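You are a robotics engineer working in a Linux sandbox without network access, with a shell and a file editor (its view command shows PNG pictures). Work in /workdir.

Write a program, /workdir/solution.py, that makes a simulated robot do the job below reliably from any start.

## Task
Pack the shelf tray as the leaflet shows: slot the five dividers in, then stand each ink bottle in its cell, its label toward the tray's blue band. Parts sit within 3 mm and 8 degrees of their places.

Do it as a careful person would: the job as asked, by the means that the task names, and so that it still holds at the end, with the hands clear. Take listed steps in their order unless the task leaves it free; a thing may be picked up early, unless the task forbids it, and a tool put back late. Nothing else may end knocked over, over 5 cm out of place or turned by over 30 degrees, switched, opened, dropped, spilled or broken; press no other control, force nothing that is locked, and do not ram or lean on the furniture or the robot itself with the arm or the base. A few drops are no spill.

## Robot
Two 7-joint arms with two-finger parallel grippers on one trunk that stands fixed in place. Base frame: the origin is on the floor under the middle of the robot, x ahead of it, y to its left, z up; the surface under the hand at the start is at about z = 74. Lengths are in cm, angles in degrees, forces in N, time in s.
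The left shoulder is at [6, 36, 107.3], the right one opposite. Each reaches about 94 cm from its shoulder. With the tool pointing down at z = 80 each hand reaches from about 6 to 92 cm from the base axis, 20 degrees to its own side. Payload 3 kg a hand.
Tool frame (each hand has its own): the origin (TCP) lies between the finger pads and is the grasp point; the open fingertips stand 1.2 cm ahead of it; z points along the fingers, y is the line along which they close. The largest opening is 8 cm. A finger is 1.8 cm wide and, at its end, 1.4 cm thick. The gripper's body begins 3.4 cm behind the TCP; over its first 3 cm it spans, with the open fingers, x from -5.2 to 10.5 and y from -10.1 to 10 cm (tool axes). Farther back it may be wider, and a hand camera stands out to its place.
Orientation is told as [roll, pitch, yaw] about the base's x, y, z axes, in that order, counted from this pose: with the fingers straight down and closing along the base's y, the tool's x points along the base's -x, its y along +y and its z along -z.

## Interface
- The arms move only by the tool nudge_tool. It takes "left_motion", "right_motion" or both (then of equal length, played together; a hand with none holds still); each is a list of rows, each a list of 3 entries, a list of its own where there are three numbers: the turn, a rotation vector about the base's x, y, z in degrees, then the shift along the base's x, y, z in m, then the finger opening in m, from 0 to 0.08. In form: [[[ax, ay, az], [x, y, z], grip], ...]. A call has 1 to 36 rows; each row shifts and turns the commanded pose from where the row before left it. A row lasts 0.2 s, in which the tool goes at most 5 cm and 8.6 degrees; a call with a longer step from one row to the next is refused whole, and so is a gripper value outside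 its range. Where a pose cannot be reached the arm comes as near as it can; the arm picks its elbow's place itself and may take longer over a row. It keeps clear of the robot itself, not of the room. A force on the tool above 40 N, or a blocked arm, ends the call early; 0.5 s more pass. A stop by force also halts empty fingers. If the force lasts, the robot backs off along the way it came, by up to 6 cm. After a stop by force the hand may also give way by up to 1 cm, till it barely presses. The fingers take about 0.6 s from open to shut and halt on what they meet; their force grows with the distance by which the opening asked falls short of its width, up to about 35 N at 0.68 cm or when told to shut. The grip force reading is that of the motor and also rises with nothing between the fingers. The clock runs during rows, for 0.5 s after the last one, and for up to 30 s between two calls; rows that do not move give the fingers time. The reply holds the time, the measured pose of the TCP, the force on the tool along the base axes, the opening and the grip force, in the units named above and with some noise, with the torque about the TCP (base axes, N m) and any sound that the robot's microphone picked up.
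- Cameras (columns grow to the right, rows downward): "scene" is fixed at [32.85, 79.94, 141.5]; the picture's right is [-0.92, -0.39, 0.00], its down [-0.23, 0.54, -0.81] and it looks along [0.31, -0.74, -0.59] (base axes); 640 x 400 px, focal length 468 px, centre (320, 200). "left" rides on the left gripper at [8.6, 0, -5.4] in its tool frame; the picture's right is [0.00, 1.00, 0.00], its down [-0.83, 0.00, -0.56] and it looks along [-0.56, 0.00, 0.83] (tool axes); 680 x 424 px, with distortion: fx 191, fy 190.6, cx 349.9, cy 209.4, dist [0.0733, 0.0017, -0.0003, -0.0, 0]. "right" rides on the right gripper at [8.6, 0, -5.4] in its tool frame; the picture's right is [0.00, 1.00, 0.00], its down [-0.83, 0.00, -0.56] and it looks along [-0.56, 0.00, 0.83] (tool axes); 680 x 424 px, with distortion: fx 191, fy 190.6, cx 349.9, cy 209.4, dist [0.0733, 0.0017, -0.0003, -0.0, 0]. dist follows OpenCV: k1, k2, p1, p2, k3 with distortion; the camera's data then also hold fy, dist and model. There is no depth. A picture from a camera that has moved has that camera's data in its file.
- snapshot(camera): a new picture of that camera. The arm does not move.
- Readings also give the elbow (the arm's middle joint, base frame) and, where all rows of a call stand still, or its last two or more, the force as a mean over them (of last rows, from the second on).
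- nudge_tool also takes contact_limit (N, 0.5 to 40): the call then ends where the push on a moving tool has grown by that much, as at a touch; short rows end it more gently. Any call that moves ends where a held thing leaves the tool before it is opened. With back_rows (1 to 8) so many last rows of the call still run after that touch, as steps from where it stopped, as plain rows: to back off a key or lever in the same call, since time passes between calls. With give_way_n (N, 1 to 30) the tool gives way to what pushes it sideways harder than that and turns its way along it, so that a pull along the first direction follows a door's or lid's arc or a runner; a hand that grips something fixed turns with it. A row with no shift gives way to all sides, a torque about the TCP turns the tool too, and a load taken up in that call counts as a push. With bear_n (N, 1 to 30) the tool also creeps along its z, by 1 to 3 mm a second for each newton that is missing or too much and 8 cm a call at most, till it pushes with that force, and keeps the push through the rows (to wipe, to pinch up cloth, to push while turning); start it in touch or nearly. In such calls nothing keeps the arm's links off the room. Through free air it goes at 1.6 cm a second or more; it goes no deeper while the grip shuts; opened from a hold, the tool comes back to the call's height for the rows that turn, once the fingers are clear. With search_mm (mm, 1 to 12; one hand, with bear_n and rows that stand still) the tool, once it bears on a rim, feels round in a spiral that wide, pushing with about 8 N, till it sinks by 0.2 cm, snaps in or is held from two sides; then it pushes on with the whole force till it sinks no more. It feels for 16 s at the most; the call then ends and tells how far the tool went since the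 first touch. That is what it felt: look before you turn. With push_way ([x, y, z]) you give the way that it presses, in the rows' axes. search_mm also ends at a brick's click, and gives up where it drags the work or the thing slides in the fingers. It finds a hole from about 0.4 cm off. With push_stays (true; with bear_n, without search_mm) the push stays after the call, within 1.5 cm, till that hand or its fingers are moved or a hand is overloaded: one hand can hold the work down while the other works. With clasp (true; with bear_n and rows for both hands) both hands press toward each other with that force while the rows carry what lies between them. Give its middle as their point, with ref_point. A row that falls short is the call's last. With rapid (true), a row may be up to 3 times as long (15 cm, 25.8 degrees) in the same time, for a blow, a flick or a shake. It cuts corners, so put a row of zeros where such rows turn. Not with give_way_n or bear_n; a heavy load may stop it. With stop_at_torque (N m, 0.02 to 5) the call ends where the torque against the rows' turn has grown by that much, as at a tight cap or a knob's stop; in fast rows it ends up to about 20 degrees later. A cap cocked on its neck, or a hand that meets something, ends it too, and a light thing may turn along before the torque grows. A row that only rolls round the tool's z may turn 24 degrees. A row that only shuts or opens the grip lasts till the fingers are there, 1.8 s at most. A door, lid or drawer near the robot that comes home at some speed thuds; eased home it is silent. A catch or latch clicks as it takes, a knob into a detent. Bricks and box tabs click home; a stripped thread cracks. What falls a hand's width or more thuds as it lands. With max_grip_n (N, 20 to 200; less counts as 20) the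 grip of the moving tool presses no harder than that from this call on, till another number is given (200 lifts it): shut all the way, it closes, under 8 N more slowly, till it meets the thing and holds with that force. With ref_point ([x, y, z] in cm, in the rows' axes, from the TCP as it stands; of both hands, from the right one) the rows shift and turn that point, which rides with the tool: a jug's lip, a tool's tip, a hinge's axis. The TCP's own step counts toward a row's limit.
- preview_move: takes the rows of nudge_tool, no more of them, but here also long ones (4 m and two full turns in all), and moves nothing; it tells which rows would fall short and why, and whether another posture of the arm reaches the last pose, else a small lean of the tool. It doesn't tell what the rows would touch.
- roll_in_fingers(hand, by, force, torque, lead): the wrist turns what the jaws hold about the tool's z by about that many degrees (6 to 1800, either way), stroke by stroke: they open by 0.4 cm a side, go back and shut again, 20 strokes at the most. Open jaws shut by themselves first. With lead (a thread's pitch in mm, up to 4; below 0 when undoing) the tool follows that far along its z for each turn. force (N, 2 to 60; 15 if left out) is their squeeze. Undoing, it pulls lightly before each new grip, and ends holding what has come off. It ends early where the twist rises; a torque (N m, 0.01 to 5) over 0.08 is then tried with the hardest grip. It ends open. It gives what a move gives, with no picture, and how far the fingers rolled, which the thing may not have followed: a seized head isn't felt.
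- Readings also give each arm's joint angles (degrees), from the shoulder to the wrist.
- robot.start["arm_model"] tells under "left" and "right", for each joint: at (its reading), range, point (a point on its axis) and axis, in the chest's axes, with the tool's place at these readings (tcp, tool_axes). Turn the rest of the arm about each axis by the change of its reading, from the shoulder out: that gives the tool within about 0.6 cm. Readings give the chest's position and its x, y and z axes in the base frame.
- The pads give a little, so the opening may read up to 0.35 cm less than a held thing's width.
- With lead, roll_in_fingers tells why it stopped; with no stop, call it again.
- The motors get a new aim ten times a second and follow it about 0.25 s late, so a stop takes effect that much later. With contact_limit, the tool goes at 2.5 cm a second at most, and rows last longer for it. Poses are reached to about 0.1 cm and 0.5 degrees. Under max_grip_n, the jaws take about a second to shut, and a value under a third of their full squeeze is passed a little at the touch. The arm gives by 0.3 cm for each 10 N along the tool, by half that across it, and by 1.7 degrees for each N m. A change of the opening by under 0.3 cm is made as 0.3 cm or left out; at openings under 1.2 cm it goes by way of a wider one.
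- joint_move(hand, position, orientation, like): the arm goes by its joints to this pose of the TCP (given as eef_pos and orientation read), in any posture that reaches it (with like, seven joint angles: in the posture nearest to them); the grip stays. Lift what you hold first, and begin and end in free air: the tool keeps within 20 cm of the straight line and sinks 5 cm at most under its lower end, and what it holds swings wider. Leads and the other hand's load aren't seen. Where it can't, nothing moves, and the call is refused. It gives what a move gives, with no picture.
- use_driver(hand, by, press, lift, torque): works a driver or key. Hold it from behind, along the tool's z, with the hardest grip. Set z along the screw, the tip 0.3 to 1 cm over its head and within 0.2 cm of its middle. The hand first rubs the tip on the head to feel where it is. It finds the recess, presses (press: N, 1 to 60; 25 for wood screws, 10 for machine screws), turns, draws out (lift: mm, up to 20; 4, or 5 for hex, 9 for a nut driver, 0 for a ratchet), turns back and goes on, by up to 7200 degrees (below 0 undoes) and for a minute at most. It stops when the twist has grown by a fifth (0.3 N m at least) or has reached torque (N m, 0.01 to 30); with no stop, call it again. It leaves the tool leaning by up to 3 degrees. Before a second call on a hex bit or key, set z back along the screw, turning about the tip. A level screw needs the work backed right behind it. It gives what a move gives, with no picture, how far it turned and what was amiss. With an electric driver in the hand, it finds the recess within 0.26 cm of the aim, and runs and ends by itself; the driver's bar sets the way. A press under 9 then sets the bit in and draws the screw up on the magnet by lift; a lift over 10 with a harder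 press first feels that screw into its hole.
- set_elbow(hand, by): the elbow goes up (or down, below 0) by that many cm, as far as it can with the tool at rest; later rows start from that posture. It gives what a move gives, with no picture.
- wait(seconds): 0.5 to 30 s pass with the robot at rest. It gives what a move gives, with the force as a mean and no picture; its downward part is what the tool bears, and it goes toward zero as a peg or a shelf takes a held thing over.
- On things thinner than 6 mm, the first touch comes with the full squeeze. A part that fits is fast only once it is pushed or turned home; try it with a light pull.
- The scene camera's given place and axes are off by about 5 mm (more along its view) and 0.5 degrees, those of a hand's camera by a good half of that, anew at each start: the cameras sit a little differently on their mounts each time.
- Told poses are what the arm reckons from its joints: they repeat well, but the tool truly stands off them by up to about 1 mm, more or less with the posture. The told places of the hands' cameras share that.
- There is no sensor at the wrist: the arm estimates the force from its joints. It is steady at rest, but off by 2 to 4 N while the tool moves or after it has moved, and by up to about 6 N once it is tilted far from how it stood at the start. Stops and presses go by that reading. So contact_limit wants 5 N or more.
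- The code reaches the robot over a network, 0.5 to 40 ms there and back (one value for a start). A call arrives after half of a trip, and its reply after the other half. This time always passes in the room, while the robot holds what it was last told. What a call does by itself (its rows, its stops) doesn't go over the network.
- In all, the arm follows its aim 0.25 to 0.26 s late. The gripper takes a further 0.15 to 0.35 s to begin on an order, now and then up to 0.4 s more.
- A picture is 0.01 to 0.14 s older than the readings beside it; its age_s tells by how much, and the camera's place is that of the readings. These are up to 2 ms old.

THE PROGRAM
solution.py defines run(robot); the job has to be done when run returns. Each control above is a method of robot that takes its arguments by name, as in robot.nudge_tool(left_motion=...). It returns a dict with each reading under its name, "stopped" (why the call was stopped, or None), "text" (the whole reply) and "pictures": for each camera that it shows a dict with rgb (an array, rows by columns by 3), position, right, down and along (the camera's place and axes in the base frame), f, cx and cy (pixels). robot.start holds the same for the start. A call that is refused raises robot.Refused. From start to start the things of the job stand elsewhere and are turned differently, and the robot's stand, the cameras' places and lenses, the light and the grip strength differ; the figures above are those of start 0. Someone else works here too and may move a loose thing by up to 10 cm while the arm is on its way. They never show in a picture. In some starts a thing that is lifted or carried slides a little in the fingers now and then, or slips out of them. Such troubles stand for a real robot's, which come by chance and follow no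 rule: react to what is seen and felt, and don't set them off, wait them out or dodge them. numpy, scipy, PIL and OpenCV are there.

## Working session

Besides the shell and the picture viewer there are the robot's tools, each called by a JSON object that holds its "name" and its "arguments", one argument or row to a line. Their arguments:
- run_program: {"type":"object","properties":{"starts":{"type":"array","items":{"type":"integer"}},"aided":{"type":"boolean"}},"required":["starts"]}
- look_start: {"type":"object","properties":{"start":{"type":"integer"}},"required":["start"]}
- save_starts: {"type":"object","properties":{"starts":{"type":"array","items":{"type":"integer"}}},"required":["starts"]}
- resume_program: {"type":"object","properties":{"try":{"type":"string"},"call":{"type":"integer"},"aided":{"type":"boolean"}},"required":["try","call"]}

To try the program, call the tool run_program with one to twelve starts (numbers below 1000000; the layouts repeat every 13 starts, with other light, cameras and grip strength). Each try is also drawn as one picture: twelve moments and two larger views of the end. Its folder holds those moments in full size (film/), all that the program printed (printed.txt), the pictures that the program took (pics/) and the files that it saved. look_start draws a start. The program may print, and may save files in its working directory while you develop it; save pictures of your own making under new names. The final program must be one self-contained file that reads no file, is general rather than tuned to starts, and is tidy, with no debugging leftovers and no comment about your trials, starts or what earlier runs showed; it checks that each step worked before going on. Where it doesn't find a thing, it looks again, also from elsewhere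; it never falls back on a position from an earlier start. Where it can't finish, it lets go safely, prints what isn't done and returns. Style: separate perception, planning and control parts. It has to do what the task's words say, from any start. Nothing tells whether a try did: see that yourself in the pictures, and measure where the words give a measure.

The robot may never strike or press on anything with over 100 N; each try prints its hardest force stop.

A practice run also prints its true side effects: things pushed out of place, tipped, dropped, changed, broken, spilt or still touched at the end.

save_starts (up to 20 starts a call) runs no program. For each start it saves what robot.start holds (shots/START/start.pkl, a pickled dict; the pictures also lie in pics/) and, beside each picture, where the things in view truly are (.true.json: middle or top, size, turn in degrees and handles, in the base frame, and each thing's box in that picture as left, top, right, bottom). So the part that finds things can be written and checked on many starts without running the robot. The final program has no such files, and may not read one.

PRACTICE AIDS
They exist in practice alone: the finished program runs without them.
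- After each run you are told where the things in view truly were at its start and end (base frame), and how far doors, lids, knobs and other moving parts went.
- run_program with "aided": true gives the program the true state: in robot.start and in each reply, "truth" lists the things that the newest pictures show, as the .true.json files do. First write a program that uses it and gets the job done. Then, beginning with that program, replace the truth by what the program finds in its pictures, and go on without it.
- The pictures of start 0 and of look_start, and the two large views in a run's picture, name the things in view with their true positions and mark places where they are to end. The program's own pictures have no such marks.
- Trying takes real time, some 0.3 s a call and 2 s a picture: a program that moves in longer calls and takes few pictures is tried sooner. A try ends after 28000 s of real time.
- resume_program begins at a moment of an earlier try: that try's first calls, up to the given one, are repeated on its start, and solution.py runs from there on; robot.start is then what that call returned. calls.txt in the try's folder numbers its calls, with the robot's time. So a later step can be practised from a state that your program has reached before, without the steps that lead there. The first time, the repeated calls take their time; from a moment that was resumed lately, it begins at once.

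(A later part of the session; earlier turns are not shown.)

```bash
cd /workdir; cat src/5_world.py src/6_plan.py
```

```text
# ======================================================================================
# Perception: what the pictures add up to
# ======================================================================================

@dataclass(eq=False)
class Part:
    """A divider (of kind "long" or "short") or a bottle (its kind is its colour)."""
    kind: str
    pose: np.ndarray
    place: np.ndarray = None        # its pose in the tray's frame, once it is packed
    held: bool = False
    missing: bool = False           # it is not where it was last seen
    seen_from: float = 99.0         # how near the camera was that gave its pose
    faces: np.ndarray = field(default_factory=lambda: np.zeros(4))      # evidence of a bottle's label

    @property
    def name(self):
        return f"{self.kind} {'bottle' if self.is_bottle else 'divider'}"

    @property
    def is_bottle(self):
        return self.kind in COLOURS

    @property
    def is_loose(self):
        return self.place is None and not self.held

    @property
    def is_upright(self):
        return self.pose[2, 2] > 0.995

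    @property
    def is_labelled(self):
        """Whether it is known which face of a bottle bears the label."""
        return self.faces[0] - self.faces[1:].max() > 0.3

    def blocks(self, pose=None):
        pose = self.pose if pose is None else pose
        return bottle_blocks(pose) if self.is_bottle else divider_blocks(pose, self.kind)

    def put(self, pose):
        """Notes that it is somewhere new, turned in some unknown way."""
        self.pose, self.place, self.missing, self.seen_from, self.faces = pose, None, False, 99.0, np.zeros(4)


def tray_blocks(pose, solid=False):
    (x, y), z = TRAY_HALF, TRAY_HEIGHT / 2
    if solid:
        return [Block(pose @ frame(z=z), (x, y, z))]
    return [Block(pose @ frame(z=TRAY_FLOOR / 2), (x, y, TRAY_FLOOR / 2))] + [
        block for side in (-1, 1) for block in (Block(pose @ frame(0, side * (y - CARD / 2), z), (x, CARD / 2, z)),
                                                Block(pose @ frame(side * (x - CARD / 2), 0, z), (CARD / 2, y, z)))]


def rack_blocks(pose):
    board = Block(pose @ frame(*RACK_MIDDLE, RACK_THICKNESS / 2), (*RACK_HALF, RACK_THICKNESS / 2))
    rail = (RAIL_HEIGHT - RACK_THICKNESS) / 2
    return [board] + [Block(pose @ slot @ frame(0, side * 0.7, rail), (4.1 if k else 9.6, 0.5, rail))
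                      for k, slot in enumerate(RACK_SLOTS) for side in (-1, 1)]


class World:
    """The things on the table, kept up to date from every picture."""

    def __init__(self):
        self.tray = None
        self.tray_missing = False
        self.rack = None
        self.fixed = []
        self.parts = []

    def of_kind(self, kind):
        return [part for part in self.parts if part.kind == kind]

    def packed_at(self, place):
        return next((part for part in self.parts if part.place is not None
                     and np.linalg.norm(part.place[:2, 3] - place[:2, 3]) < 0.5), None)

    def blocks(self, *but, solid_tray=False):
        blocks = list(self.fixed)
        if self.tray is not None:
            blocks += tray_blocks(self.tray, solid_tray)
        if self.rack is not None:
            blocks += rack_blocks(self.rack)
        return blocks + [block for part in self.parts if part not in but for block in part.blocks()]

    def screens(self, *but):
        """What may hide things from a camera."""
        blocks = [] if self.tray is None else tray_blocks(self.tray)
        return blocks + [block for part in self.parts if part not in but and not part.missing for block in part.blocks()]

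    def move_tray(self, pose):
        self.tray, self.tray_missing = pose, False
        for part in self.parts:
            if part.place is not None:
                part.pose = pose @ part.place

    def tray_strips(self):
        return np.vstack([rim_strips()] + [moved_strips(part.place, top_strips(part.kind == "long"))
                                           for part in self.parts if part.place is not None and not part.is_bottle])

    def track_tray(self, view):
        """Refits the tray; tells whether the picture shows it well."""
        fit = fit_strips([view], self.tray, self.tray_strips(), self.screens(), (0.7, 0.3), (0.3, 0.3, 1.0))
        shown = fit.count >= 4 and fit.share >= 0.5
        near = tray_blocks(self.tray, True)[0].distance(view.eye) < 22
        if shown and (near or gap(fit.pose, self.tray)[0] > 0.5):
            self.move_tray(fit.pose)
        elif near and fit.count >= 6 and fit.share < 0.3:
            self.tray_missing = True
        return shown

    def track_bottles(self, view):
        """Refits the standing bottles that the picture shows, and notes those that have gone or come."""
        shown, strangers = [], []
        for colour, x, y in cap_tops(view):
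            guess = frame(x, y, TABLE_Z)
            near = [part for part in self.of_kind(colour) if np.linalg.norm(part.pose[:2, 3] - (x, y)) < 2]
            if any(not part.is_loose for part in near) or bottle_filling(view, colour, guess, self.screens(*near))[1] < 0.5:
                continue
            fit = fit_standing([view], colour, guess, self.screens(*near))
            if fit.share < 0.5 or bottle_filling(view, colour, fit.pose, self.screens(*near))[1] < 0.7:
                continue
            if near:
                self._refit(near[0], fit.pose, view)
                shown.append(near[0])
            elif self.tray is None or tray_blocks(self.tray, True)[0].distance(fit.pose[:3, 3]) > 1.5:
                strangers.append((colour, fit.pose))
        for part in self.parts:
            if part.is_bottle and part.is_loose and part not in shown:
                sight, filling = bottle_filling(view, part.kind, part.pose, self.screens(part))
                part.missing |= sight > 0.5 and filling < 0.35 and np.linalg.norm(part.pose[:3, 3] - view.eye) < 50
        for colour, pose in strangers:
            part = self._claim(colour, pose, shown)
            if part:
                self._refit(part, pose, view)
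                shown.append(part)
        for part in shown:
            self.weigh_label(part, view)
        return shown

    def _claim(self, colour, pose, shown):
        """The bottle that has turned up at a new place."""
        if len(self.of_kind(colour)) < len(ROWS_Y):
            self.parts.append(Part(colour, pose))
            return self.parts[-1]
        free = [part for part in self.of_kind(colour) if part.is_loose and part not in shown]
        part = min(free, key=lambda part: gap(part.pose, pose)[0] - 30 * part.missing, default=None)
        if part:
            part.put(pose)
        return part

    @staticmethod
    def _refit(part, pose, view):
        pose = pose @ frame(yaw=90 * np.round((yaw_of(part.pose) - yaw_of(pose)) / 90))
        shift, angle = gap(part.pose, pose)
        distance = np.linalg.norm(pose[:3, 3] - view.eye)
        if shift > 1.0 or angle > 20:
            part.put(pose)
        if distance < 1.2 * part.seen_from or distance < 25:
            part.pose, part.seen_from = pose, distance
        part.missing = False

    def refit(self, part, view):
        """Fits a part that should be near its known pose to a close picture; tells whether it is there."""
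        screens = self.screens(part)
        if part.is_bottle:
            spread = (0.5, 0.5, 10) if part.is_upright else (0.3, 0.3, 0.3, 3, 3, 3)
            fit = fit_bottle([view], part.kind, part.pose, spread, screens, part.is_labelled, (0.6, 0.3, 0.2))
            there = fit.share > 0.4 and bottle_filling(view, part.kind, fit.pose, screens)[1] > 0.55
        else:
            fit = fit_strips([view], part.pose, top_strips(part.kind == "long"), screens, (0.6, 0.25), (0.01, 0.3, 1.0))
            there = fit.share > 0.5
        if there:
            part.pose, part.missing = fit.pose, False
        return there

    def sits(self, part, view):
        """Whether a picture shows a packed part in its place; None if it doesn't tell."""
        screens = self.screens(part)
        if part.is_bottle:
            if view.eye[2] - part.pose[2, 3] - BOTTLE_HEIGHT < 0.4 * np.linalg.norm(view.eye - part.pose[:3, 3]):
                return None
            fit = fit_outline([view], part.kind, lambda *_: disc_outline(), lambda x: part.pose @ frame(*x), (0.3, 0.3),
                              screens, (0.4, 0.2))
            return None if fit.count < 9 else fit.share > 0.45 and gap(fit.pose, part.pose)[0] < 0.4
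        strips = top_strips(part.kind == "long")
        fit = fit_strips([view], part.pose, strips, screens, (0.4,), (0.01, 0.3, 2.0))
        stray = np.linalg.norm(apply(fit.pose, strips[:, 0]) - apply(part.pose, strips[:, 0]), axis=1).max()
        return None if fit.count < 2 else fit.share > 0.5 and stray < 0.25

    def weigh_label(self, part, view):
        """Adds what a picture tells of a bottle's label, and turns the bottle's frame to the likeliest face."""
        part.faces = np.clip(part.faces + label_evidence(view, part.kind, part.pose, self.screens(part)), -1, 1)
        if not part.held:
            face = part.faces.argmax()
            part.pose, part.faces = part.pose @ frame(yaw=90 * face), np.roll(part.faces, -face)


# ======================================================================================
# Planning: reach, clearance and paths
# ======================================================================================

HOVER = 8.0


def strain(hand, poses):
    """How far the arm must stretch for tool poses, and how far its last joint is from mid-range."""
    way = SHOULDER[hand] - poses[..., :3, 3] + WRIST_BEHIND * poses[..., :3, 2]
    x, y, z = np.moveaxis((way[..., None] * poses[..., :3, :3]).sum(-2), -1, 0)
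    reach = np.hypot(np.hypot(x, y) - WRIST_ASIDE, z)
    return reach, np.abs(wrap(np.degrees(np.arctan2(y, x)) - TWIST_MIDDLE[hand]))


def reaches(hand, poses, spare=0.0):
    reach, twist = strain(hand, poses)
    return (reach < FULL_REACH - spare) & (reach > LEAST_REACH) & (twist < FULL_TWIST - 4 * spare)


def effort(hand, poses):
    """A cost that grows toward the ends of the arm's ranges."""
    reach, twist = strain(hand, poses)
    return 0.2 * np.maximum(reach - 66, 0) + (twist / 130) ** 4


def hand_points(opening):
    """Points on the fingers, the gripper's body, its camera and the wrist, in the tool's frame."""
    fingers = [Block(frame(0, side * (opening / 2 + 0.7), 0.1), (0.9, 0.7, 1.1)).surface(0.5) for side in (-1, 1)]
    links = [Block(frame(0, side * (opening / 2 + 1.6), -2.8), (1.0, 1.0, 0.6)).surface(1.0) for side in (-1, 1)]
    return np.vstack(fingers + links + [Block(frame(-0.95, 0, -6.7), (4.25, 10.1, 3.3)).surface(1.7),
                                        Block(frame(5.5, 0, -7.5), (2.3, 2.1, 1.5)).surface(2.2),
                                        Block(CAMERA_MOUNT @ frame(z=-1.25), (2.1, 2.1, 1.25)).surface(1.1),
                                        Block(frame(z=-18.5), (5.5, 5.5, 8.5), 5.5).surface(3.7)])


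def clearance(points, blocks):
    """The least distance of the points from the table and the blocks, as far as it is under 5 cm."""
    least = min(5.0, points[:, 2].min() - TABLE_Z)
    low, high = points.min(0), points.max(0)
    for block in blocks:
        extent = np.abs(block.pose[:3, :3]) @ block.half + least
        if (np.abs(np.clip(block.pose[:3, 3], low, high) - block.pose[:3, 3]) < extent).all():
            least = min(least, block.distance(points).min())
    return least


class Relief:
    """For each spot of the table, how high a point has to be to pass over everything with a margin."""
    STEP = 0.5
    X, Y = np.arange(10, 120, STEP), np.arange(-85, 85, STEP)

    def __init__(self, blocks, floor, aside, above):
        top = np.full((len(self.X), len(self.Y)), TABLE_Z + floor - above, np.float32)
        for block in blocks:
            thick = Block(block.pose, np.maximum(block.half, self.STEP / 2))
            extent = np.abs(block.pose[:2, :3]) @ thick.half
            rows, columns = (np.abs(axis - middle) <= half for axis, middle, half in zip((self.X, self.Y), block.pose[:2, 3], extent))
            spots = grid(self.X[rows], self.Y[columns], [TABLE_Z])
            height = TABLE_Z + 100 * (1 - thick.entry(spots + [0, 0, 100], spots))
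            top[np.ix_(rows, columns)] = np.maximum(top[np.ix_(rows, columns)], height.reshape(rows.sum(), columns.sum()))
        size = 2 * round(aside / self.STEP) + 1
        self.top = cv2.dilate(top, cv2.getStructuringElement(cv2.MORPH_ELLIPSE, (size, size))) + above

    def at(self, x, y):
        return self.top[tuple(np.clip(np.rint((value - axis[0]) / self.STEP).astype(int), 0, len(axis) - 1)
                              for value, axis in ((x, self.X), (y, self.Y)))]


def undersides(points):
    """Of the points over each small square, the lowest."""
    points = points[np.argsort(points[:, 2])]
    return points[np.unique(np.rint(points[:, :2] / 1.2) @ [1, 1000], return_index=True)[1]]


def turnings(start, end, shares):
    """Ways to turn from one orientation to another: either way round the upright, early to late or in mid-way."""
    whole = Rotation.from_matrix(end[:3, :3] @ start[:3, :3].T).as_quat()
    yaw = wrap(2 * np.degrees(np.arctan2(whole[2], whole[3])))
    swing = turn_of(frame(yaw=-yaw) @ end @ inverse(start))
    for angle in (yaw, yaw - 360 * np.sign(yaw)):
        for share in (shares, ramp(shares, 0.25, 0.75)):
            yield turn(np.outer(share, [0, 0, angle])) @ turn(np.outer(share, swing)) @ start[:3, :3], share * np.hypot(angle, np.linalg.norm(swing))


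def route(hand, start, end, points, relief, slope, height_cost):
    """A curved path between two tool poses that is no higher than it must be, with its cost; None if there is none.

    It may rise straight up from the start and sink straight down to the end."""
    s = np.linspace(0, 1, 41)
    blend = np.stack([(1 - s) ** 3, 3 * s * (1 - s) ** 2, 3 * s ** 2 * (1 - s), s ** 3], 1)
    bends = np.random.default_rng(0).normal(size=(240, 2, 2)) * np.linspace(0, 24, 240)[:, None, None]
    controls = np.linspace(start[:2, 3], end[:2, 3], 4) + np.pad(bends, ((0, 0), (1, 1), (0, 0)))
    places = blend @ controls
    run = np.pad(np.linalg.norm(np.diff(places, axis=1), axis=2).cumsum(1), ((0, 0), (1, 0)))
    best = None
    for rotations, turned in turnings(start, end, s):
        if best is not None and 0.1 * turned[-1] > best[1]:
            continue
        need = np.empty(run.shape)
        for k, rotation in enumerate(rotations):
            low = undersides(points @ rotation.T)
            need[:, k] = (relief.at(places[:, k, :1] + low[:, 0], places[:, k, 1:] + low[:, 1]) - low[:, 2]).max(1)
        lowest = np.array([(points @ rotation[2]).min() for rotation in rotations])
        need[:, [0, -1]] = np.maximum(need[:, [0, -1]], [start[2, 3], end[2, 3]])
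        way = run + 0.1 * turned
        heights = (need[:, None] - slope * np.maximum(np.abs(way[:, None] - way[..., None]) - 1.5, 0)).max(2)
        poses = np.tile(np.eye(4), (*run.shape, 1, 1))
        poses[..., :3, :3], poses[..., :2, 3], poses[..., 2, 3] = rotations, places, heights
        reach, twist = strain(hand, poses)
        limit = max(FULL_REACH, *reach[0, [0, -1]]) + 0.1, max(FULL_TWIST, *twist[0, [0, -1]]) + 1
        fine = ((reach < limit[0]) & (reach > LEAST_REACH) & (twist < limit[1]) & (heights < TABLE_Z + 45)
                & (places[..., 0] > 30) & (np.abs(places[..., 1]) < 62)).all(1)
        over = np.maximum(heights + lowest - TABLE_Z - 1.5, 0)
        cost = (np.diff(way, axis=1) * (1 + height_cost * over[:, 1:])).sum(1) + np.abs(np.diff(heights, axis=1)).sum(1)
        k = np.where(fine, cost, np.inf).argmin()
        if fine[k] and (best is None or cost[k] < best[1]):
            best = poses[k], cost[k]
    return best


def legs(start, path, end):
    """A route as legs: a straight rise or descent of some length is a leg of its own."""
    rise, descent = int(path[0, 2, 3] - start[2, 3] > 0.5), int(path[-1, 2, 3] - end[2, 3] > 0.5)
    return [path[:1]] * rise + [path if descent else [*path[:-1], end]] + [end] * descent


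def paced(poses, step, swing=8.0):
    """The path through the poses in steps of at most step cm and swing degrees, gentle at both ends."""
    poses = np.asarray(poses)
    rotations = Rotation.from_matrix(poses[:, :3, :3])
    spans = np.maximum(np.linalg.norm(np.diff(poses[:, :3, 3], axis=0), axis=1) / step,
                       np.degrees((rotations[1:] * rotations[:-1].inv()).magnitude()) / swing)
    times = np.concatenate([[0], np.cumsum(spans + 1e-6)])
    shares = np.ones(int(np.ceil(times[-1])) + 1)
    shares[[0, -1]] = 0.5
    at = np.minimum(np.cumsum(shares) / shares.sum() * times[-1], times[-1])
    places = np.stack([np.interp(at, times, poses[:, k, 3]) for k in range(3)], 1)
    return [rigid(place, rotation) for place, rotation in zip(places, Slerp(times, rotations)(at).as_matrix())]


# ======================================================================================
# Planning: grasps, moves and viewpoints
# ======================================================================================

@dataclass
class Move:
    """One pick and place: the tool's pose in the part's frame, and where the part is to go."""
    hand: str
    grasp: np.ndarray
    start: np.ndarray
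    goal: np.ndarray
    cost: float


def openings(part):
    """How wide the fingers are before they take a part and after they let it go."""
    return (5.0, 3.6) if part.is_bottle else (3.0, 2.0)


def grasps(part):
    """Tool poses in a part's frame, and what each costs."""
    options = []
    if part.is_bottle:
        for tilt in (0, 10, -10, 20, -20, 30, -30, 40, -40, 50, -50, 60, -60, 70, -70):
            tip = 1.2 * np.cos(np.radians(tilt)) + 0.9 * abs(np.sin(np.radians(tilt)))
            options += [(tool_frame([0, 0, SHOULDER_HEIGHT + tip + 0.35], yaw, tilt),
                         0.07 * abs(tilt) + 0.3 * (yaw % 90 != 0)) for yaw in range(0, 360, 15)]
    else:
        for tilt in (0, 10, -10, 20, -20, 30, -30, 40, -40, 50, -50):
            options += [(tool_frame([along, 0, DIVIDER_HEIGHT], yaw, tilt), 0.08 * abs(tilt) + 0.1 * abs(along)
                         + 0.05 * along * np.cos(np.radians(yaw)))
                        for along in ((0, -5, 5) if part.kind == "long" else (-2.2, 2.2)) for yaw in (0, 180)]
    return np.array([grasp for grasp, _ in options]), np.array([cost for _, cost in options])


def best_move(part, starts, goals, blocks, hand_costs, ceiling=np.inf):
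    """The cheapest way to take a part from one of the starts to one of the goals in one hand, or None."""
    poses, costs = grasps(part)
    hands = [hand_points(opening) for opening in openings(part)]
    ends = [np.array([pose @ poses for pose in side]) for side in (starts, goals)]

    @functools.cache
    def room(side, index, grasp):
        return clearance(apply(ends[side][index, grasp], hands[side]), blocks)

    options = []
    for hand, hand_cost in hand_costs.items():
        first, last = (np.where(reaches(hand, end) & (end[..., 2, 2] < -0.25) & (np.abs(end[..., 2, 1]) < 0.75),
                                effort(hand, end), np.inf) for end in ends)
        total = first[:, None] + last + costs + hand_cost
        options += [(total[i, j, k], hand, i, j, k) for i, j, k in np.argwhere(total < ceiling)]
    best = None
    for cost, hand, i, j, k in sorted(options):
        if cost < ceiling and room(0, i, k) > 0.25 and room(1, j, k) > 0.25:
            cost += sum(1.5 * max(0.0, 1 - value) for value in (room(0, i, k), room(1, j, k)))
            if cost < ceiling:
                best, ceiling = Move(hand, poses[k], starts[i], goals[j], cost), cost
    return best


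def free_spots(blocks, near, count):
    """Places on the open table in easy reach of both hands, roomy ones near a point first."""
    spots = grid(np.arange(42, 76, 2.0), np.arange(-40, 31, 2.0), [TABLE_Z + 0.3])
    room = np.min([block.distance(spots) for block in blocks], axis=0)
    rank = np.minimum(room, 12) - 0.08 * np.linalg.norm(spots[:, :2] - near[:2], axis=1) - 0.06 * np.abs(spots[:, 1])
    chosen = []
    for k in np.argsort(-rank):
        if room[k] > 4.5 and len(chosen) < count and all(np.linalg.norm(spots[k] - other) > 7 for other in chosen):
            chosen.append(spots[k])
    return [frame(x, y, TABLE_Z) for x, y, _ in chosen]


def stands(blocks, near, count=3):
    return [spot @ frame(yaw=yaw) for spot in free_spots(blocks, near, count) for yaw in range(0, 360, 45)]


def staging_move(part, goals, blocks, hand_costs, ceiling=np.inf):
    """The cheapest move that stands a bottle on a free spot, from where one more takes it to a goal."""
    best = None
    spots = stands(blocks, part.pose[:3, 3])
    if best_move(part, [part.pose], spots, blocks, hand_costs) is None:
        return None
    if goals and best_move(part, spots, goals, blocks, hand_costs) is None:
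        return None
    for stand in spots:
        move = best_move(part, [part.pose], [stand], blocks, hand_costs, ceiling)
        if move is None:
            continue
        move.cost += np.dot(gap(part.pose, stand), (0.04, 0.003))
        if goals:
            onward = best_move(part, [stand], goals, blocks, {hand: 0.5 * (hand != move.hand) for hand in HANDS},
                               ceiling - move.cost)
            move.cost += onward.cost if onward else np.inf
        if move.cost < ceiling:
            best, ceiling = move, move.cost
    return best


def viewpoints(hand, target, distances, blocks, floor):
    """Tool poses, clear of everything and in reach, whose camera looks at a point from these distances."""
    points = hand_points(5.0)
    poses = []
    for yaw, tilt, below, distance in grid(np.arange(0, 360, 20), (-20, 0, 20), (0, 25), distances):
        pose = tool_frame([0, 0, 0], yaw, tilt)
        pose[:3, 3] = target - apply(pose @ CAMERA_MOUNT, turn([below, 0, 0]) @ [0, 0, distance])
        if reaches(hand, pose, 1) and pose[0, 3] > 34 and abs(pose[1, 3]) < 58:
            placed = apply(pose, points)
            if placed[:, 2].min() > TABLE_Z + floor and clearance(placed, blocks) > 3:
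                poses.append(pose)
    return poses


def tray_shift(world, part, place, hand_costs):
    """A small slide of the tray, held by a wall, after which a part can be put in its place; or None."""
    (x, y), tray = TRAY_HALF - CARD / 2, world.tray
    walls = [(along, side * y, yaw) for along in COLUMNS_X for side in (-1, 1) for yaw in (0, 180)]
    holds = [tool_frame([u, v, TRAY_HEIGHT], yaw) for u, v, yaw in walls]
    packed = [other for other in world.parts if other.place is not None]
    around = [block for other in world.parts if other.is_loose for block in other.blocks()]
    around += world.fixed + rack_blocks(world.rack)
    outline = Block(frame(z=2.5), (*TRAY_HALF + 0.6, 1.5)).surface(1.0)
    shifts = [shift for shift in grid(np.arange(-4, 4.1), np.arange(-4, 4.1), np.arange(-20, 21, 5)) if np.hypot(*shift[:2]) <= 4.2]
    for shift in sorted(shifts, key=lambda shift: np.linalg.norm(shift / [1, 1, 5])):
        goal = shifted(tray, shift)
        tools = goal @ place @ frame(z=DIVIDER_HEIGHT) @ np.array([tool_frame([0, 0, 0], yaw) for yaw in (0, 180)])
        if not any(reaches(hand, tools, 1).any() for hand in hand_costs):
            continue
        if any(clearance(apply(shifted(tray, share * shift), outline), around) < 0.9 for share in (0.5, 1)):
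            continue
        moves = [Move(hand, hold, tray, goal, cost + effort(hand, tray @ hold) + 0.1 * abs(hold[0, 3]))
                 for hand, cost in hand_costs.items() for hold in holds if reaches(hand, np.array([tray, goal]) @ hold, 1).all()]
        for move in sorted(moves, key=lambda move: move.cost):
            inside = [block for other in packed for block in other.blocks()]
            if (clearance(apply(tray @ move.grasp, hand_points(2.0)), around + inside) > 0.5
                    and clearance(apply(goal @ move.grasp, hand_points(2.0)), around) > 0.5):
                return move
    return None
```

```bash
cd /workdir; cat src/7_control.py src/8_job.py
```

```text
# ======================================================================================
# Control
# ======================================================================================

class Setback(Exception):
    """A step did not work; the job looks again and plans anew."""


class Slipped(Setback):
    """What the hand held has left it."""


class Arm:
    """One arm with its gripper and camera. It keeps the commanded pose, on which each row builds."""

    def __init__(self, robot, hand):
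        self.robot, self.hand, self.mount = robot, hand, Mount()
        self._read(robot.start)
        self.aim, self.grip = self.pose, self.opening
        self.part = self.hold = None

    def _read(self, reply):
        rotation = Rotation.from_euler("xyz", reply[f"{self.hand}_orientation"], degrees=True).as_matrix()
        self.pose = rigid(reply[f"{self.hand}_eef_pos"], rotation @ TOOL_DOWN)
        self.opening = reply[f"{self.hand}_opening"]
        if getattr(self, "part", None):
            self.part.pose = self.pose @ self.hold.pose

    def _rows(self, poses):
        rows = []
        for pose in poses:
            rows.append([turn_of(pose @ inverse(self.aim)).tolist(), ((pose - self.aim)[:3, 3] / 100).tolist(),
                         float(np.clip(self.grip, 0, 8) / 100)])
            self.aim = pose
        return rows

    def follow(self, poses, touch=None):
        """Goes through the poses, one a row. With touch (N) it stops at a contact, and tells whether it did."""
        options = {"contact_limit": touch} if touch else {}
        for first in range(0, len(poses), 36):
            before = self.aim
            try:
                reply = self.robot.nudge_tool(**{f"{self.hand}_motion": self._rows(poses[first:first + 36])}, **options)
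            except self.robot.Refused as refusal:
                self.aim = before
                raise Setback(f"a move was refused: {refusal}") from refusal
            self._read(reply)
            shift, angle = gap(self.aim, self.pose)
            stopped = reply["stopped"]
            self.aim = self.pose if stopped or shift > 0.25 or angle > 1 else between(self.aim, self.pose, 0.25)
            if self.part and self.grip == 0 and ("left the tool" in (stopped or "") or self.opening < 0.1):
                raise Slipped(f"the {self.part.name} slipped out of the fingers")
            if stopped and touch:
                return True
            if stopped or shift > 1.0 or angle > 5:
                raise Setback(f"the {self.hand} arm did not get through: {stopped or 'it fell short'}")
        return False

    def glide(self, *legs, step=3.0, touch=None):
        """Goes along each leg, a pose or a list of poses, and comes to rest at the end of each."""
        poses, last = [], self.aim
        for leg in legs:
            path = [last, *np.reshape(leg, (-1, 4, 4))]
            if any(max(gap(last, pose)) > 0.02 for pose in path):
                poses += paced(path, step) + [path[-1]]
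            last = path[-1]
        return self.follow(poses, touch)

    def set_fingers(self, opening):
        self.grip = opening
        self.follow([self.aim])

    def swing_to(self, pose):
        """Goes to a pose by the joints, for when the tool can't be led there."""
        angles = Rotation.from_matrix(pose[:3, :3] @ TOOL_DOWN).as_euler("xyz", degrees=True)
        try:
            self._read(self.robot.joint_move(hand=self.hand, position=pose[:3, 3].tolist(), orientation=angles.tolist()))
        except self.robot.Refused as refusal:
            raise Setback(f"the {self.hand} arm found no way: {refusal}") from refusal
        self.aim = self.pose

    def picture(self):
        return View(self.robot.snapshot(camera=self.hand)["pictures"][self.hand], self.mount, self.opening)


# ======================================================================================
# The job: moving about and looking
# ======================================================================================

PARKED = {"left": tool_frame([42, 46, 102], 0), "right": tool_frame([42, -46, 102], 0)}
SURVEY = {"left": [tool_frame([47, 16, 98], -15, -10), tool_frame([75, 8, 98], -45), tool_frame([70, 36, 97], 0)],
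          "right": [tool_frame([45, -28, 98], 0, -10), tool_frame([70, -46, 98], 40), tool_frame([75, -20, 98], -10),
                    tool_frame([58, 2, 98], -40)]}


class GiveUp(Exception):
    """There is no way to do a step."""


class Scout:
    """Moves the empty hands about, one at a time, and finds out where things are."""

    def __init__(self, robot):
        self.robot = robot
        self.arms = {hand: Arm(robot, hand) for hand in HANDS}
        self.arm = self.arms["left"]
        self.world = World()

    def other(self, arm):
        return self.arms["right" if arm.hand == "left" else "left"]

    def obstacles(self, arm, *but):
        """Everything that an arm has to keep clear of, the other hand included."""
        other = Block(frame(*self.other(arm).pose[:2, 3], TABLE_Z + 30), (12, 12, 30), 6)
        return self.world.blocks(*but, solid_tray=True) + [other]

    def hand_costs(self):
        return {hand: 0.6 * (hand != self.arm.hand) for hand in HANDS}

    def use(self, hand):
        """Makes a hand the working one, after parking the other."""
        arm = self.arms[hand]
        if gap(self.other(arm).pose, PARKED[self.other(arm).hand])[0] > 2:
            self.fly(self.other(arm), PARKED[self.other(arm).hand])
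        self.arm = arm
        return arm

    def fly(self, arm, pose, floor=BOTTLE_HEIGHT + 2):
        """Takes an empty hand to a pose, above the height of the bottles all the way."""
        relief = Relief(self.obstacles(arm), floor, 2.5, 2.0)
        found = route(arm.hand, arm.aim, pose, hand_points(arm.grip), relief, 0.35, 0.0)
        if found:
            arm.glide(*legs(arm.aim, found[0], pose), step=4.7)
        else:
            arm.glide(raised(arm.aim, max(0.0, TABLE_Z + 30 - arm.aim[2, 3])))
            arm.swing_to(raised(pose, max(0.0, TABLE_Z + 30 - pose[2, 3])))
            arm.glide(pose)

    def look(self):
        """A picture from the working hand, with the world brought up to date from it."""
        view = self.arm.picture()
        self.world.track_tray(view)
        self.world.track_bottles(view)
        return view

    def go_to_see(self, target, distances, merit, floor=BOTTLE_HEIGHT + 2):
        """Takes a camera to where it looks at a point and merit(eye) is high, with little travel."""
        options = []
        for hand, arm in self.arms.items():
            parked = Block(frame(*PARKED[self.other(arm).hand][:2, 3], TABLE_Z + 30), (14, 14, 30), 6)
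            for pose in viewpoints(hand, target, distances, self.world.blocks() + [parked], floor):
                travel = np.dot(gap(arm.pose, pose), (0.002, 0.0004)) + 0.15 * (arm is not self.arm)
                options.append((merit(apply(pose, CAMERA_MOUNT[:3, 3])) - travel - 0.05 * effort(hand, pose), hand, pose))
        if not options:
            raise Setback("there is no place to look from")
        _, hand, pose = max(options, key=lambda option: option[0])
        self.fly(self.use(hand), pose, floor)

    def views_round(self, target, count, distances=(20, 26), floor=BOTTLE_HEIGHT + 2):
        """Pictures of a point from as different sides as there are, one after another."""
        ways = []

        def merit(eye):
            way = (eye - target) / np.linalg.norm(eye - target)
            return min([np.linalg.norm(way - other) for other in ways], default=1.0) - 2 * abs(way[2] - 0.85)

        for _ in range(count):
            self.go_to_see(target, distances, merit, floor)
            view = self.look()
            ways.append((view.eye - target) / np.linalg.norm(view.eye - target))
            yield view

    def sweep(self):
        """Pictures of the whole table."""
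        views = []
        for hand in sorted(HANDS, key=lambda hand: hand != self.arm.hand):
            for pose in SURVEY[hand]:
                self.fly(self.use(hand), pose, floor=20)
                views.append(self.arm.picture())
        return views

    def tray_views(self, hand, tray):
        """Three close pictures of the tray, with the hand turned between them."""
        way = np.append(tray[:2, 3] - SHOULDER[hand][:2], 0)
        views = []
        for yaw in (-85, 0, 85):
            pose = tool_frame(tray[:3, 3] + [0, 0, 14.5], np.degrees(np.arctan2(way[1], way[0])) + yaw)
            while strain(hand, pose)[0] > FULL_REACH - 1 or clearance(apply(pose, hand_points(8)), self.world.fixed) < 3:
                pose[:3, 3] -= way / np.linalg.norm(way)
            self.fly(self.use(hand), pose)
            views.append(self.arm.picture())
        return views

    def survey(self):
        """Finds the tray, sets the cameras right by it, and finds everything else."""
        world = self.world
        views = [View(self.robot.start["pictures"][hand], arm.mount, arm.opening) for hand, arm in self.arms.items()]
        self.fly(self.arms["right"], PARKED["right"], floor=20)
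        for _ in range(2):
            views += self.sweep()
            if self.find_tray(views):
                break
        else:
            raise GiveUp("the tray was not found")
        world.fixed = leaflet_blocks(views, world.tray)
        self.find_rack(views)
        for view in views:
            world.track_bottles(view)
        for part in world.parts:
            part.faces = np.zeros(4)
            for view in views if part.is_bottle else ():
                if bottle_filling(view, part.kind, part.pose, world.screens(part))[1] > 0.6:
                    world.weigh_label(part, view)
        self.find_band(views)

    def find_tray(self, views):
        """Finds the tray but for a half turn, and each camera's mount. Adds its pictures to the views."""
        guesses = tray_guesses(views)
        for guess in guesses:
            self.world.fixed = leaflet_blocks(views, guess)
            for hand in sorted(HANDS, key=lambda hand: hand != self.arm.hand):
                close = self.tray_views(hand, guess)
                fit = calibrate(close, fit_tray(close, [guess, *guesses]).pose, rim_strips())
                if fit.share < 0.4:
                    self.arm.mount.error = np.eye(4)
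                    break
                guess = fit.pose
                views += close
            else:
                self.world.move_tray(guess)
                return True
        return False

    def find_rack(self, views):
        world = self.world
        brown = table_map(views, RACK_THICKNESS, brownness)
        for guess in rack_guesses(brown):
            close = list(views)
            for view in self.views_round(guess[:3, 3] + [0, 0, 4], 3, (17, 20)):
                close = [*close, view][-2:] if len(close) < len(views) else [view]
                fit = fit_rack(close, guess)
                if fit.share > 0.65 and fit.count >= 9:
                    world.rack = fit.pose
                    world.fixed += carton_blocks(brown, fit.pose)
                    world.parts += [Part("short" if k else "long", fit.pose @ slot) for k, slot in enumerate(RACK_SLOTS)]
                    return
        raise GiveUp("the dividers were not found")

    def find_band(self, views):
        """Turns the tray's frame so that the blue band is on its -y wall."""
        world = self.world
        evidence = sum(band_evidence(view, world.tray, world.screens()[5:]) for view in views)
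        for side in (1, -1, 1):
            if abs(evidence) > 0.5:
                break
            self.go_to_see(world.tray[:3, 3], (22, 27), lambda eye: side * apply(inverse(world.tray), eye)[1] / 20)
            evidence += band_evidence(self.look(), world.tray, world.screens()[5:])
        if abs(evidence) < 0.15:
            raise GiveUp("the tray's blue band was not found")
        world.move_tray(world.tray @ frame(yaw=180 * (evidence < 0)))

    def refind_tray(self):
        """Looks for a tray that is no longer where it was."""
        world, views = self.world, []
        for view in self.views_round(world.tray[:3, 3], 4, (26, 30)):
            views.append(view)
            if not world.tray_missing:
                return
            guesses = [pose @ frame(yaw=180 * np.round((yaw_of(world.tray) - yaw_of(pose)) / 180))
                       for pose in tray_guesses(views)]
            fit = fit_tray(views, [world.tray, *guesses])
            if fit.share > 0.5 and fit.count >= 8:
                world.move_tray(fit.pose)
                return
        raise Setback("the tray was not found again")

    def read_label(self, part):
        """Looks at a bottle from further sides until it is known where its label is."""
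        world = self.world

        def merit(eye):
            gain = 0.0
            for k in np.flatnonzero(part.faces > -0.3):
                face = part.pose @ frame(yaw=90 * k)
                middle = apply(face, [[0, -BOTTLE_HALF, 3.3]])
                slant = -face[:3, 1] @ (eye - middle[0]) / np.linalg.norm(eye - middle)
                gain += ramp(slant, 0.2, 0.55) * all(block.entry(eye, middle)[0] >= 1 for block in world.screens(part))
            return gain - any(np.linalg.norm(eye - other) < 5 for other in tried)

        tried = []
        while not part.is_labelled:
            if len(tried) == 3:
                return False
            self.go_to_see(apply(part.pose, [0, 0, 4]), (18, 24), merit)
            tried.append(self.look().eye)
            if part.missing:
                raise Setback(f"the {part.name} is not where it was")
        return True

    def locate(self, part):
        """Looks for a part that is not where it was thought to be: round that place first, then everywhere."""
        for view in self.views_round(np.append(part.pose[:2, 3], TABLE_Z + 2), 3, (26, 30), floor=14):
            if not part.missing:
                return
        for view in self.sweep():
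            self.world.track_bottles(view)
        if part.missing:
            raise Setback(f"the {part.name} was not found")
```

```bash
cd /workdir; cat src/9_pack.py dev/tail.py
```

```text
# ======================================================================================
# The job: picking and placing
# ======================================================================================

PLACES = ([("long", frame(z=TRAY_FLOOR))] + [("short", frame(x, 0, TRAY_FLOOR, 90)) for x in SLOTS_X]
          + [(colour, frame(x, y, TRAY_FLOOR)) for y in ROWS_Y for colour, x in zip(COLOURS, COLUMNS_X)])
OVER_RIM = TRAY_HEIGHT - TRAY_FLOOR + 0.7       # how far above its place a part waits to go in
TRIES = 10


class Packer(Scout):
    """Fills the tray's places in the leaflet's order."""

    def take(self, part, move):
        """Closes the fingers on a part, after a look from above it, and checks that they hold it."""
        arm, world = self.use(move.hand), self.world
        arm.grip = openings(part)[0]
        self.fly(arm, raised(move.start @ move.grasp, HOVER))
        view = self.look()
        there = world.refit(part, view)
        part.missing = not there
        shift, angle = gap(part.pose, move.start)
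        if not there or shift > 0.8 or angle > 7:
            raise Setback(f"the {part.name} is not where it was")
        grasp = part.pose @ move.grasp
        arm.glide([raised(grasp, 5), raised(grasp, 2.4)])
        if arm.glide(grasp, step=0.5, touch=10):
            raise Setback(f"the hand met something on its way to the {part.name}")
        arm.set_fingers(0)
        view = arm.picture()
        before = part.pose
        if part.is_bottle:
            holds = abs(arm.opening - 2 * CAP_RADIUS + 0.1) < 0.3 and world.refit(part, view)
            part.pose = part.pose @ frame(yaw=0.6 * np.clip(turn_of(inverse(part.pose) @ before)[2], -3, 3))
            hold = BottleHold(view, part.kind, part.pose, part.is_labelled)
        else:
            holds = 0.1 < arm.opening < 2 * CARD
            hold = DividerHold(view, part.kind, view.tool @ inverse(move.grasp))
        if not holds:
            part.missing = True
            raise Setback(f"the fingers did not get the {part.name}")
        part.held, part.place, arm.part, arm.hold = True, None, part, hold

    def carry(self, goal, side=None):
        """Carries the held part to a pose, no higher than need be; by way of a pose beside it if that is lower."""
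        arm = self.arm
        load = np.vstack([block.surface(1.0) for block in arm.part.blocks(arm.hold.pose)])
        points = np.vstack([hand_points(arm.opening), load])
        blocks = self.obstacles(arm, arm.part)
        relief = Relief(blocks, 1.2, 1.0, 0.7)
        ways = [[goal]]
        if side is not None:
            sweep = np.array([between(side, goal, share) for share in np.linspace(0, 1, 7)]) @ inverse(arm.hold.pose)
            if reaches(arm.hand, sweep).all() and all(clearance(apply(pose, points), blocks) > 0.3 for pose in sweep):
                ways.append([side, goal])
        options = []
        for way in ways:
            tools = [pose @ inverse(arm.hold.pose) for pose in way]
            found = route(arm.hand, arm.aim, tools[0], points, relief, 1.5, 0.5)
            if found:
                cost = found[1] + 3 * (found[0][-1, 2, 3] - tools[0][2, 3]) + 8 * (len(way) - 1)
                options.append((cost, legs(arm.aim, found[0], tools[0]) + tools[1:]))
        if not options:
            raise Setback(f"there is no path for the {arm.part.name}")
        arm.glide(*min(options, key=lambda option: option[0])[1])

    def check_hold(self):
        """Looks whether the held part has slid in the fingers; if it seems so, once more from a little higher."""
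        arm = self.arm
        before, view = arm.hold.pose, self.look()
        shown = arm.hold.measure([view])
        shift, angle = gap(before, arm.hold.pose)
        if not shown or shift > 0.15 or angle > 1.5:
            arm.hold.pose = before
            arm.glide(raised(arm.aim, 2.5))
            arm.hold.measure([view, self.look()])

    def lower(self, goal, height, offset=(0.0, 0.0)):
        """Lines the held part up above its goal and lowers it gently. Returns how far short it stopped."""
        arm = self.arm
        tool = goal @ frame(*offset) @ inverse(arm.hold.pose)
        if not reaches(arm.hand, tool, -0.7) or clearance(
                apply(tool, hand_points(arm.opening)), self.world.blocks(arm.part)) < -0.1:
            raise Setback(f"the {arm.part.name} has slid too far in the fingers")
        above = raised(tool, height)
        arm.glide(raised(above, max(0.0, arm.aim[2, 3] - above[2, 3])), above, step=1.5)
        for touch in (8, 14):
            if not arm.glide(tool, step=0.5, touch=touch) or arm.pose[2, 3] - tool[2, 3] > height - 1.5:
                break
        return arm.pose[2, 3] - tool[2, 3]

    def let_go(self):
        """Opens the fingers and lifts the hand away, ending a little aside for a look at what it left."""
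        arm = self.arm
        part, arm.part, arm.hold = arm.part, None, None
        arm.grip = max(arm.grip, 0.0)
        if part:
            part.held = False
        arm.set_fingers(openings(part)[1] if part else max(arm.grip, arm.opening + 1.5))
        up = raised(arm.aim, HOVER)
        asides = [up @ frame(y=side) for side in (3.5, -3.5) if part and not part.is_bottle]
        arm.glide([raised(arm.aim, 5), next((pose for pose in asides if reaches(arm.hand, pose)), up)])

    def pack(self, place):
        """Puts the held part into its place in the tray."""
        world, arm, part = self.world, self.arm, self.arm.part
        over = raised(world.tray @ place, OVER_RIM)
        self.carry(over, over @ frame(y=6.2 * np.sign(place[1, 3])) if part.is_bottle else None)
        for offset in ((0, 0), (0, 0), (0.2, 0.2), (-0.2, -0.2), (0.2, -0.2), (-0.2, 0.2)):
            self.check_hold()
            if world.tray_missing:
                raise Setback("the tray is not where it was")
            if self.lower(world.tray @ place, OVER_RIM, offset) < 0.6:
                break
            arm.glide(raised(arm.aim, max(0.0, over[2, 3] + 1 - part.pose[2, 3])), step=1.5)
        else:
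            raise Setback(f"the {part.name} did not go in")
        part.place, part.pose = place, world.tray @ place
        self.let_go()
        if world.sits(part, self.look()) is not True:
            self.inspect([part])

    def stand(self, goal):
        """Sets the held part down outside the tray."""
        part = self.arm.part
        height = 1.2 if part.is_bottle else RAIL_HEIGHT
        self.carry(raised(goal, height))
        self.check_hold()
        if self.lower(goal, height) > 0.8:
            raise Setback(f"the {part.name} could not be set down")
        part.pose = goal
        self.let_go()
        part.missing = not self.world.refit(part, self.look())

    def set_aside(self):
        """Puts what the hand holds where it is safe: a bottle on the open table, a divider in the rack."""
        world, arm, part = self.world, self.arm, self.arm.part
        blocks = world.blocks(part)
        if part.is_bottle:
            goals = stands(blocks, part.pose[:3, 3], 6)
        else:
            slots = [world.rack @ slot for k, slot in enumerate(RACK_SLOTS) if (k == 0) == (part.kind == "long")]
            goals = [slot @ frame(yaw=yaw) for slot in slots for yaw in (0, 180) if all(
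                other is part or gap(other.pose, slot)[0] > 2 for other in world.parts)]
        for goal in sorted(goals, key=lambda goal: np.dot(gap(goal, part.pose), (1, 0.1))):
            tool = goal @ inverse(arm.hold.pose)
            if reaches(arm.hand, tool) and clearance(apply(tool, hand_points(openings(part)[1])), blocks) > 0.5:
                return self.stand(goal)
        raise Setback(f"there is no place to put the {part.name} down")

    def inspect(self, parts):
        """Looks from further sides until each of some packed parts has been seen in its place or found amiss."""
        world = self.world
        votes = dict.fromkeys(parts, 0)
        middle = np.mean([part.pose[:3, 3] for part in parts], axis=0) + [0, 0, 4]
        for view in self.views_round(middle, 3, (18, 22)):
            for part in parts:
                votes[part] += {True: 2, False: -1, None: 0}[world.sits(part, view)]
            if min(votes.values()) > 0 and not world.tray_missing:
                return
        if world.tray_missing:
            raise Setback("the tray is not where it was")
        for part in parts:
            if votes[part] < 0:
                part.place, part.missing = None, True
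                print(f"The {part.name} does not sit in its place.")

    def slide_tray(self, move):
        arm, world = self.use(move.hand), self.world
        arm.grip = 2.0
        self.fly(arm, raised(move.start @ move.grasp, HOVER))
        self.look()
        if world.tray_missing or gap(world.tray, move.start)[0] > 0.8:
            raise Setback("the tray is not where it was")
        arm.glide(raised(world.tray @ move.grasp, 2))
        if arm.glide(world.tray @ move.grasp, step=0.5, touch=10):
            raise Setback("the hand met something on its way to the tray")
        arm.set_fingers(0)
        grasp = inverse(world.tray) @ arm.aim
        arm.glide(raised(move.goal @ grasp, 0.05), step=0.5, touch=15)
        slid = arm.pose @ inverse(grasp)
        world.move_tray(frame(*slid[:2, 3], TABLE_Z, yaw_of(slid)))
        self.let_go()
        self.look()

    def choose(self, kind, place):
        """The part to go into a place, its move, and the pose in the tray that the move ends in, if it does."""
        world = self.world
        places = [place] if kind in COLOURS else [place, place @ frame(yaw=180)]
        goals = [world.tray @ pose for pose in places]
        options = []
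        for part in world.of_kind(kind):
            if part.is_loose:
                blocks = world.blocks(part)
                move = best_move(part, [part.pose], goals, blocks, self.hand_costs()) if part.is_upright else None
                if move:
                    options.append((move.cost, part, move, inverse(world.tray) @ move.goal))
                if part.is_bottle and (move is None or move.cost > 6):
                    move = staging_move(part, goals, blocks, self.hand_costs())
                    if move:
                        options.append((move.cost + 3, part, move, None))
        return min(options, key=lambda option: option[0])[1:] if options else None

    def make_room(self, kind, place):
        """Moves the tray or a bottle that stands in the way of filling a place."""
        world = self.world
        parts = [part for part in world.of_kind(kind) if part.is_loose]
        if kind not in COLOURS:
            move = tray_shift(world, parts[0], place, self.hand_costs())
            if move and gap(move.start, move.goal) != (0, 0):
                return self.slide_tray(move)
        spots = [part.pose for part in parts] + [world.tray @ place]
        others = [other for other in world.parts if other.is_bottle and other not in parts]
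        for other in sorted(others, key=lambda other: min(gap(other.pose, spot)[0] for spot in spots) + 5 * (not other.is_loose))[:4]:
            move = staging_move(other, [], world.blocks(other), self.hand_costs())
            if move:
                self.take(other, move)
                return self.stand(move.goal)
        raise GiveUp(f"no {kind} part can be brought to its place")

    def advance(self, kind, place):
        """Takes one step toward filling a place."""
        world = self.world
        if world.tray_missing:
            self.refind_tray()
        for part in world.parts:
            if part.missing and part.is_loose and part.kind == kind:
                self.locate(part)
        if not any(part.is_loose for part in world.of_kind(kind)):
            for view in self.sweep():
                world.track_bottles(view)
            raise Setback(f"no {kind} part was in sight")
        for part in world.of_kind(kind):
            if part.is_bottle and part.is_loose and part.is_upright:
                self.read_label(part)
        choice = self.choose(kind, place)
        if choice is None:
            return self.make_room(kind, place)
        part, move, ending = choice
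        if part.is_bottle and not part.is_labelled:
            move, ending = staging_move(part, [], world.blocks(part), self.hand_costs()) or move, None
        self.take(part, move)
        if ending is None:
            self.stand(move.goal)
        else:
            self.pack(ending)

    def recover(self, setback):
        """Gets the working hand empty and clear after a step that failed, and looks again."""
        print(f"Setback: {setback}.")
        arm = self.arm
        if arm.part and not isinstance(setback, Slipped):
            try:
                return self.set_aside()
            except Setback as further:
                print(f"Setback: {further}.")
                if arm.part and not isinstance(further, Slipped):
                    arm.glide(raised(arm.aim, TABLE_Z - arm.part.pose[2, 3]), step=0.5, touch=8)
        if arm.part:
            arm.part.put(frame(*arm.part.pose[:2, 3], TABLE_Z))
            arm.part.missing = True
        if arm.part or arm.pose[2, 3] < TABLE_Z + BOTTLE_HEIGHT + 3:
            self.let_go()
        self.robot.wait(seconds=1.5)
        self.look()

    def fill(self, kind, place):
        for _ in range(TRIES):
            if self.world.packed_at(place):
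                return
            try:
                self.advance(kind, place)
            except Setback as setback:
                self.recover(setback)

    def open_places(self):
        return [(kind, place) for kind, place in PLACES if not self.world.packed_at(place)]

    def work(self):
        self.survey()
        for places in (PLACES[:5], PLACES):
            for _ in range(3):
                for kind, place in places:
                    self.fill(kind, place)
                self.inspect([part for part in self.world.parts if part.place is not None])
                if all(self.world.packed_at(place) for _, place in places):
                    break

    def finish(self):
        for hand in sorted(HANDS, key=lambda hand: hand != self.arm.hand):
            self.fly(self.arms[hand], PARKED[hand])


def run(robot):
    packer = Packer(robot)
    try:
        packer.work()
    except (GiveUp, Setback) as reason:
        print(f"Stopping: {reason}.")
    packer.finish()
    for kind, place in packer.open_places():
        print(f"Not done: the {kind} part at {place[:2, 3].tolist()} in the tray.")


# ---------------------------------------------------------------- development only
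import pickle, time, traceback
_run = run
LOG = []
CUR = {}
def _stack(): return '>'.join(f.name for f in traceback.extract_stack()[:-2] if f.name in vars(Packer) or f.name in vars(Scout))
def _state():
    p = CUR.get('p')
    if p is None: return None
    w = p.world
    return dict(tray=w.tray, rack=w.rack, fixed=[(b.pose, b.half) for b in w.fixed], tray_missing=w.tray_missing, parts=[dict(copy.deepcopy(vars(x))) for x in w.parts],
                mounts={h: a.mount.error.copy() for h, a in p.arms.items()}, hand=p.arm.hand, hold=None if p.arm.hold is None else p.arm.hold.pose)
class Proxy:
    def __init__(s, r): s.r = r; s.start = r.start; s.Refused = r.Refused; s.n = 0; s.clock = 0; s.truth = {}
    def __getattr__(s, name):
        def call(**kw):
            st = _stack()
            if HOOK: kw = HOOK(s, name, kw, st) or kw
            r = getattr(s.r, name)(**kw); s.n += 1
            e = dict(kind=name, tag=st, n=s.n, truth=r.get('truth'), state=_state())
            if name == 'snapshot':
                h = kw['camera']; p = dict(r['pictures'][h]); p['png'] = cv2.imencode('.png', p.pop('rgb'))[1]
                e.update(kind='snap', hand=h, pic=p, opening=CUR['p'].arms[h].opening, pose=CUR['p'].arms[h].pose)
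                print(f"{s.n:4d} {s.clock:6.1f} snap {h[0]} {st}")
            else:
                e.update(rep={k: v for k, v in r.items() if k not in ('pictures', 'truth')}, args=kw); s.clock = r.get('clock', s.clock)
                for h in HANDS:
                    if h + '_motion' in kw or kw.get('hand') == h:
                        print(f"{s.n:4d} {s.clock:6.1f} {name[:5]} {h[0]} {st} n{len(kw.get(h + '_motion', []))} p{r[h + '_eef_pos']} o{r[h + '_orientation']} F{r[h + '_wrist_force']} g{r[h + '_opening']} {(r['stopped'] or '')[:70]}")
            LOG.append(e)
            return r
        return call
HOOK = None
_init = Packer.__init__
def _i(self, robot): CUR['p'] = self; _init(self, robot)
Packer.__init__ = _i
def run(robot):
    t0 = time.process_time()
    for h in HANDS:
        if h not in robot.start.get('pictures', {}): continue
        p = dict(robot.start['pictures'][h]); p['png'] = cv2.imencode('.png', p.pop('rgb'))[1]
        LOG.append(dict(kind='snap', tag='start', n=0, hand=h, pic=p, opening=8, truth=robot.start.get('truth'), state=None, pose=None))
    try: _run(Proxy(robot))
    except Exception: print('CRASH', traceback.format_exc())
    finally:
        LOG.append(dict(kind='end', tag='end', n=-1, truth=None, state=_state()))
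        pickle.dump(LOG, open('log.pkl', 'wb'))
    print('cpu %.0f' % (time.process_time() - t0)); print(' ' * 3000)
```

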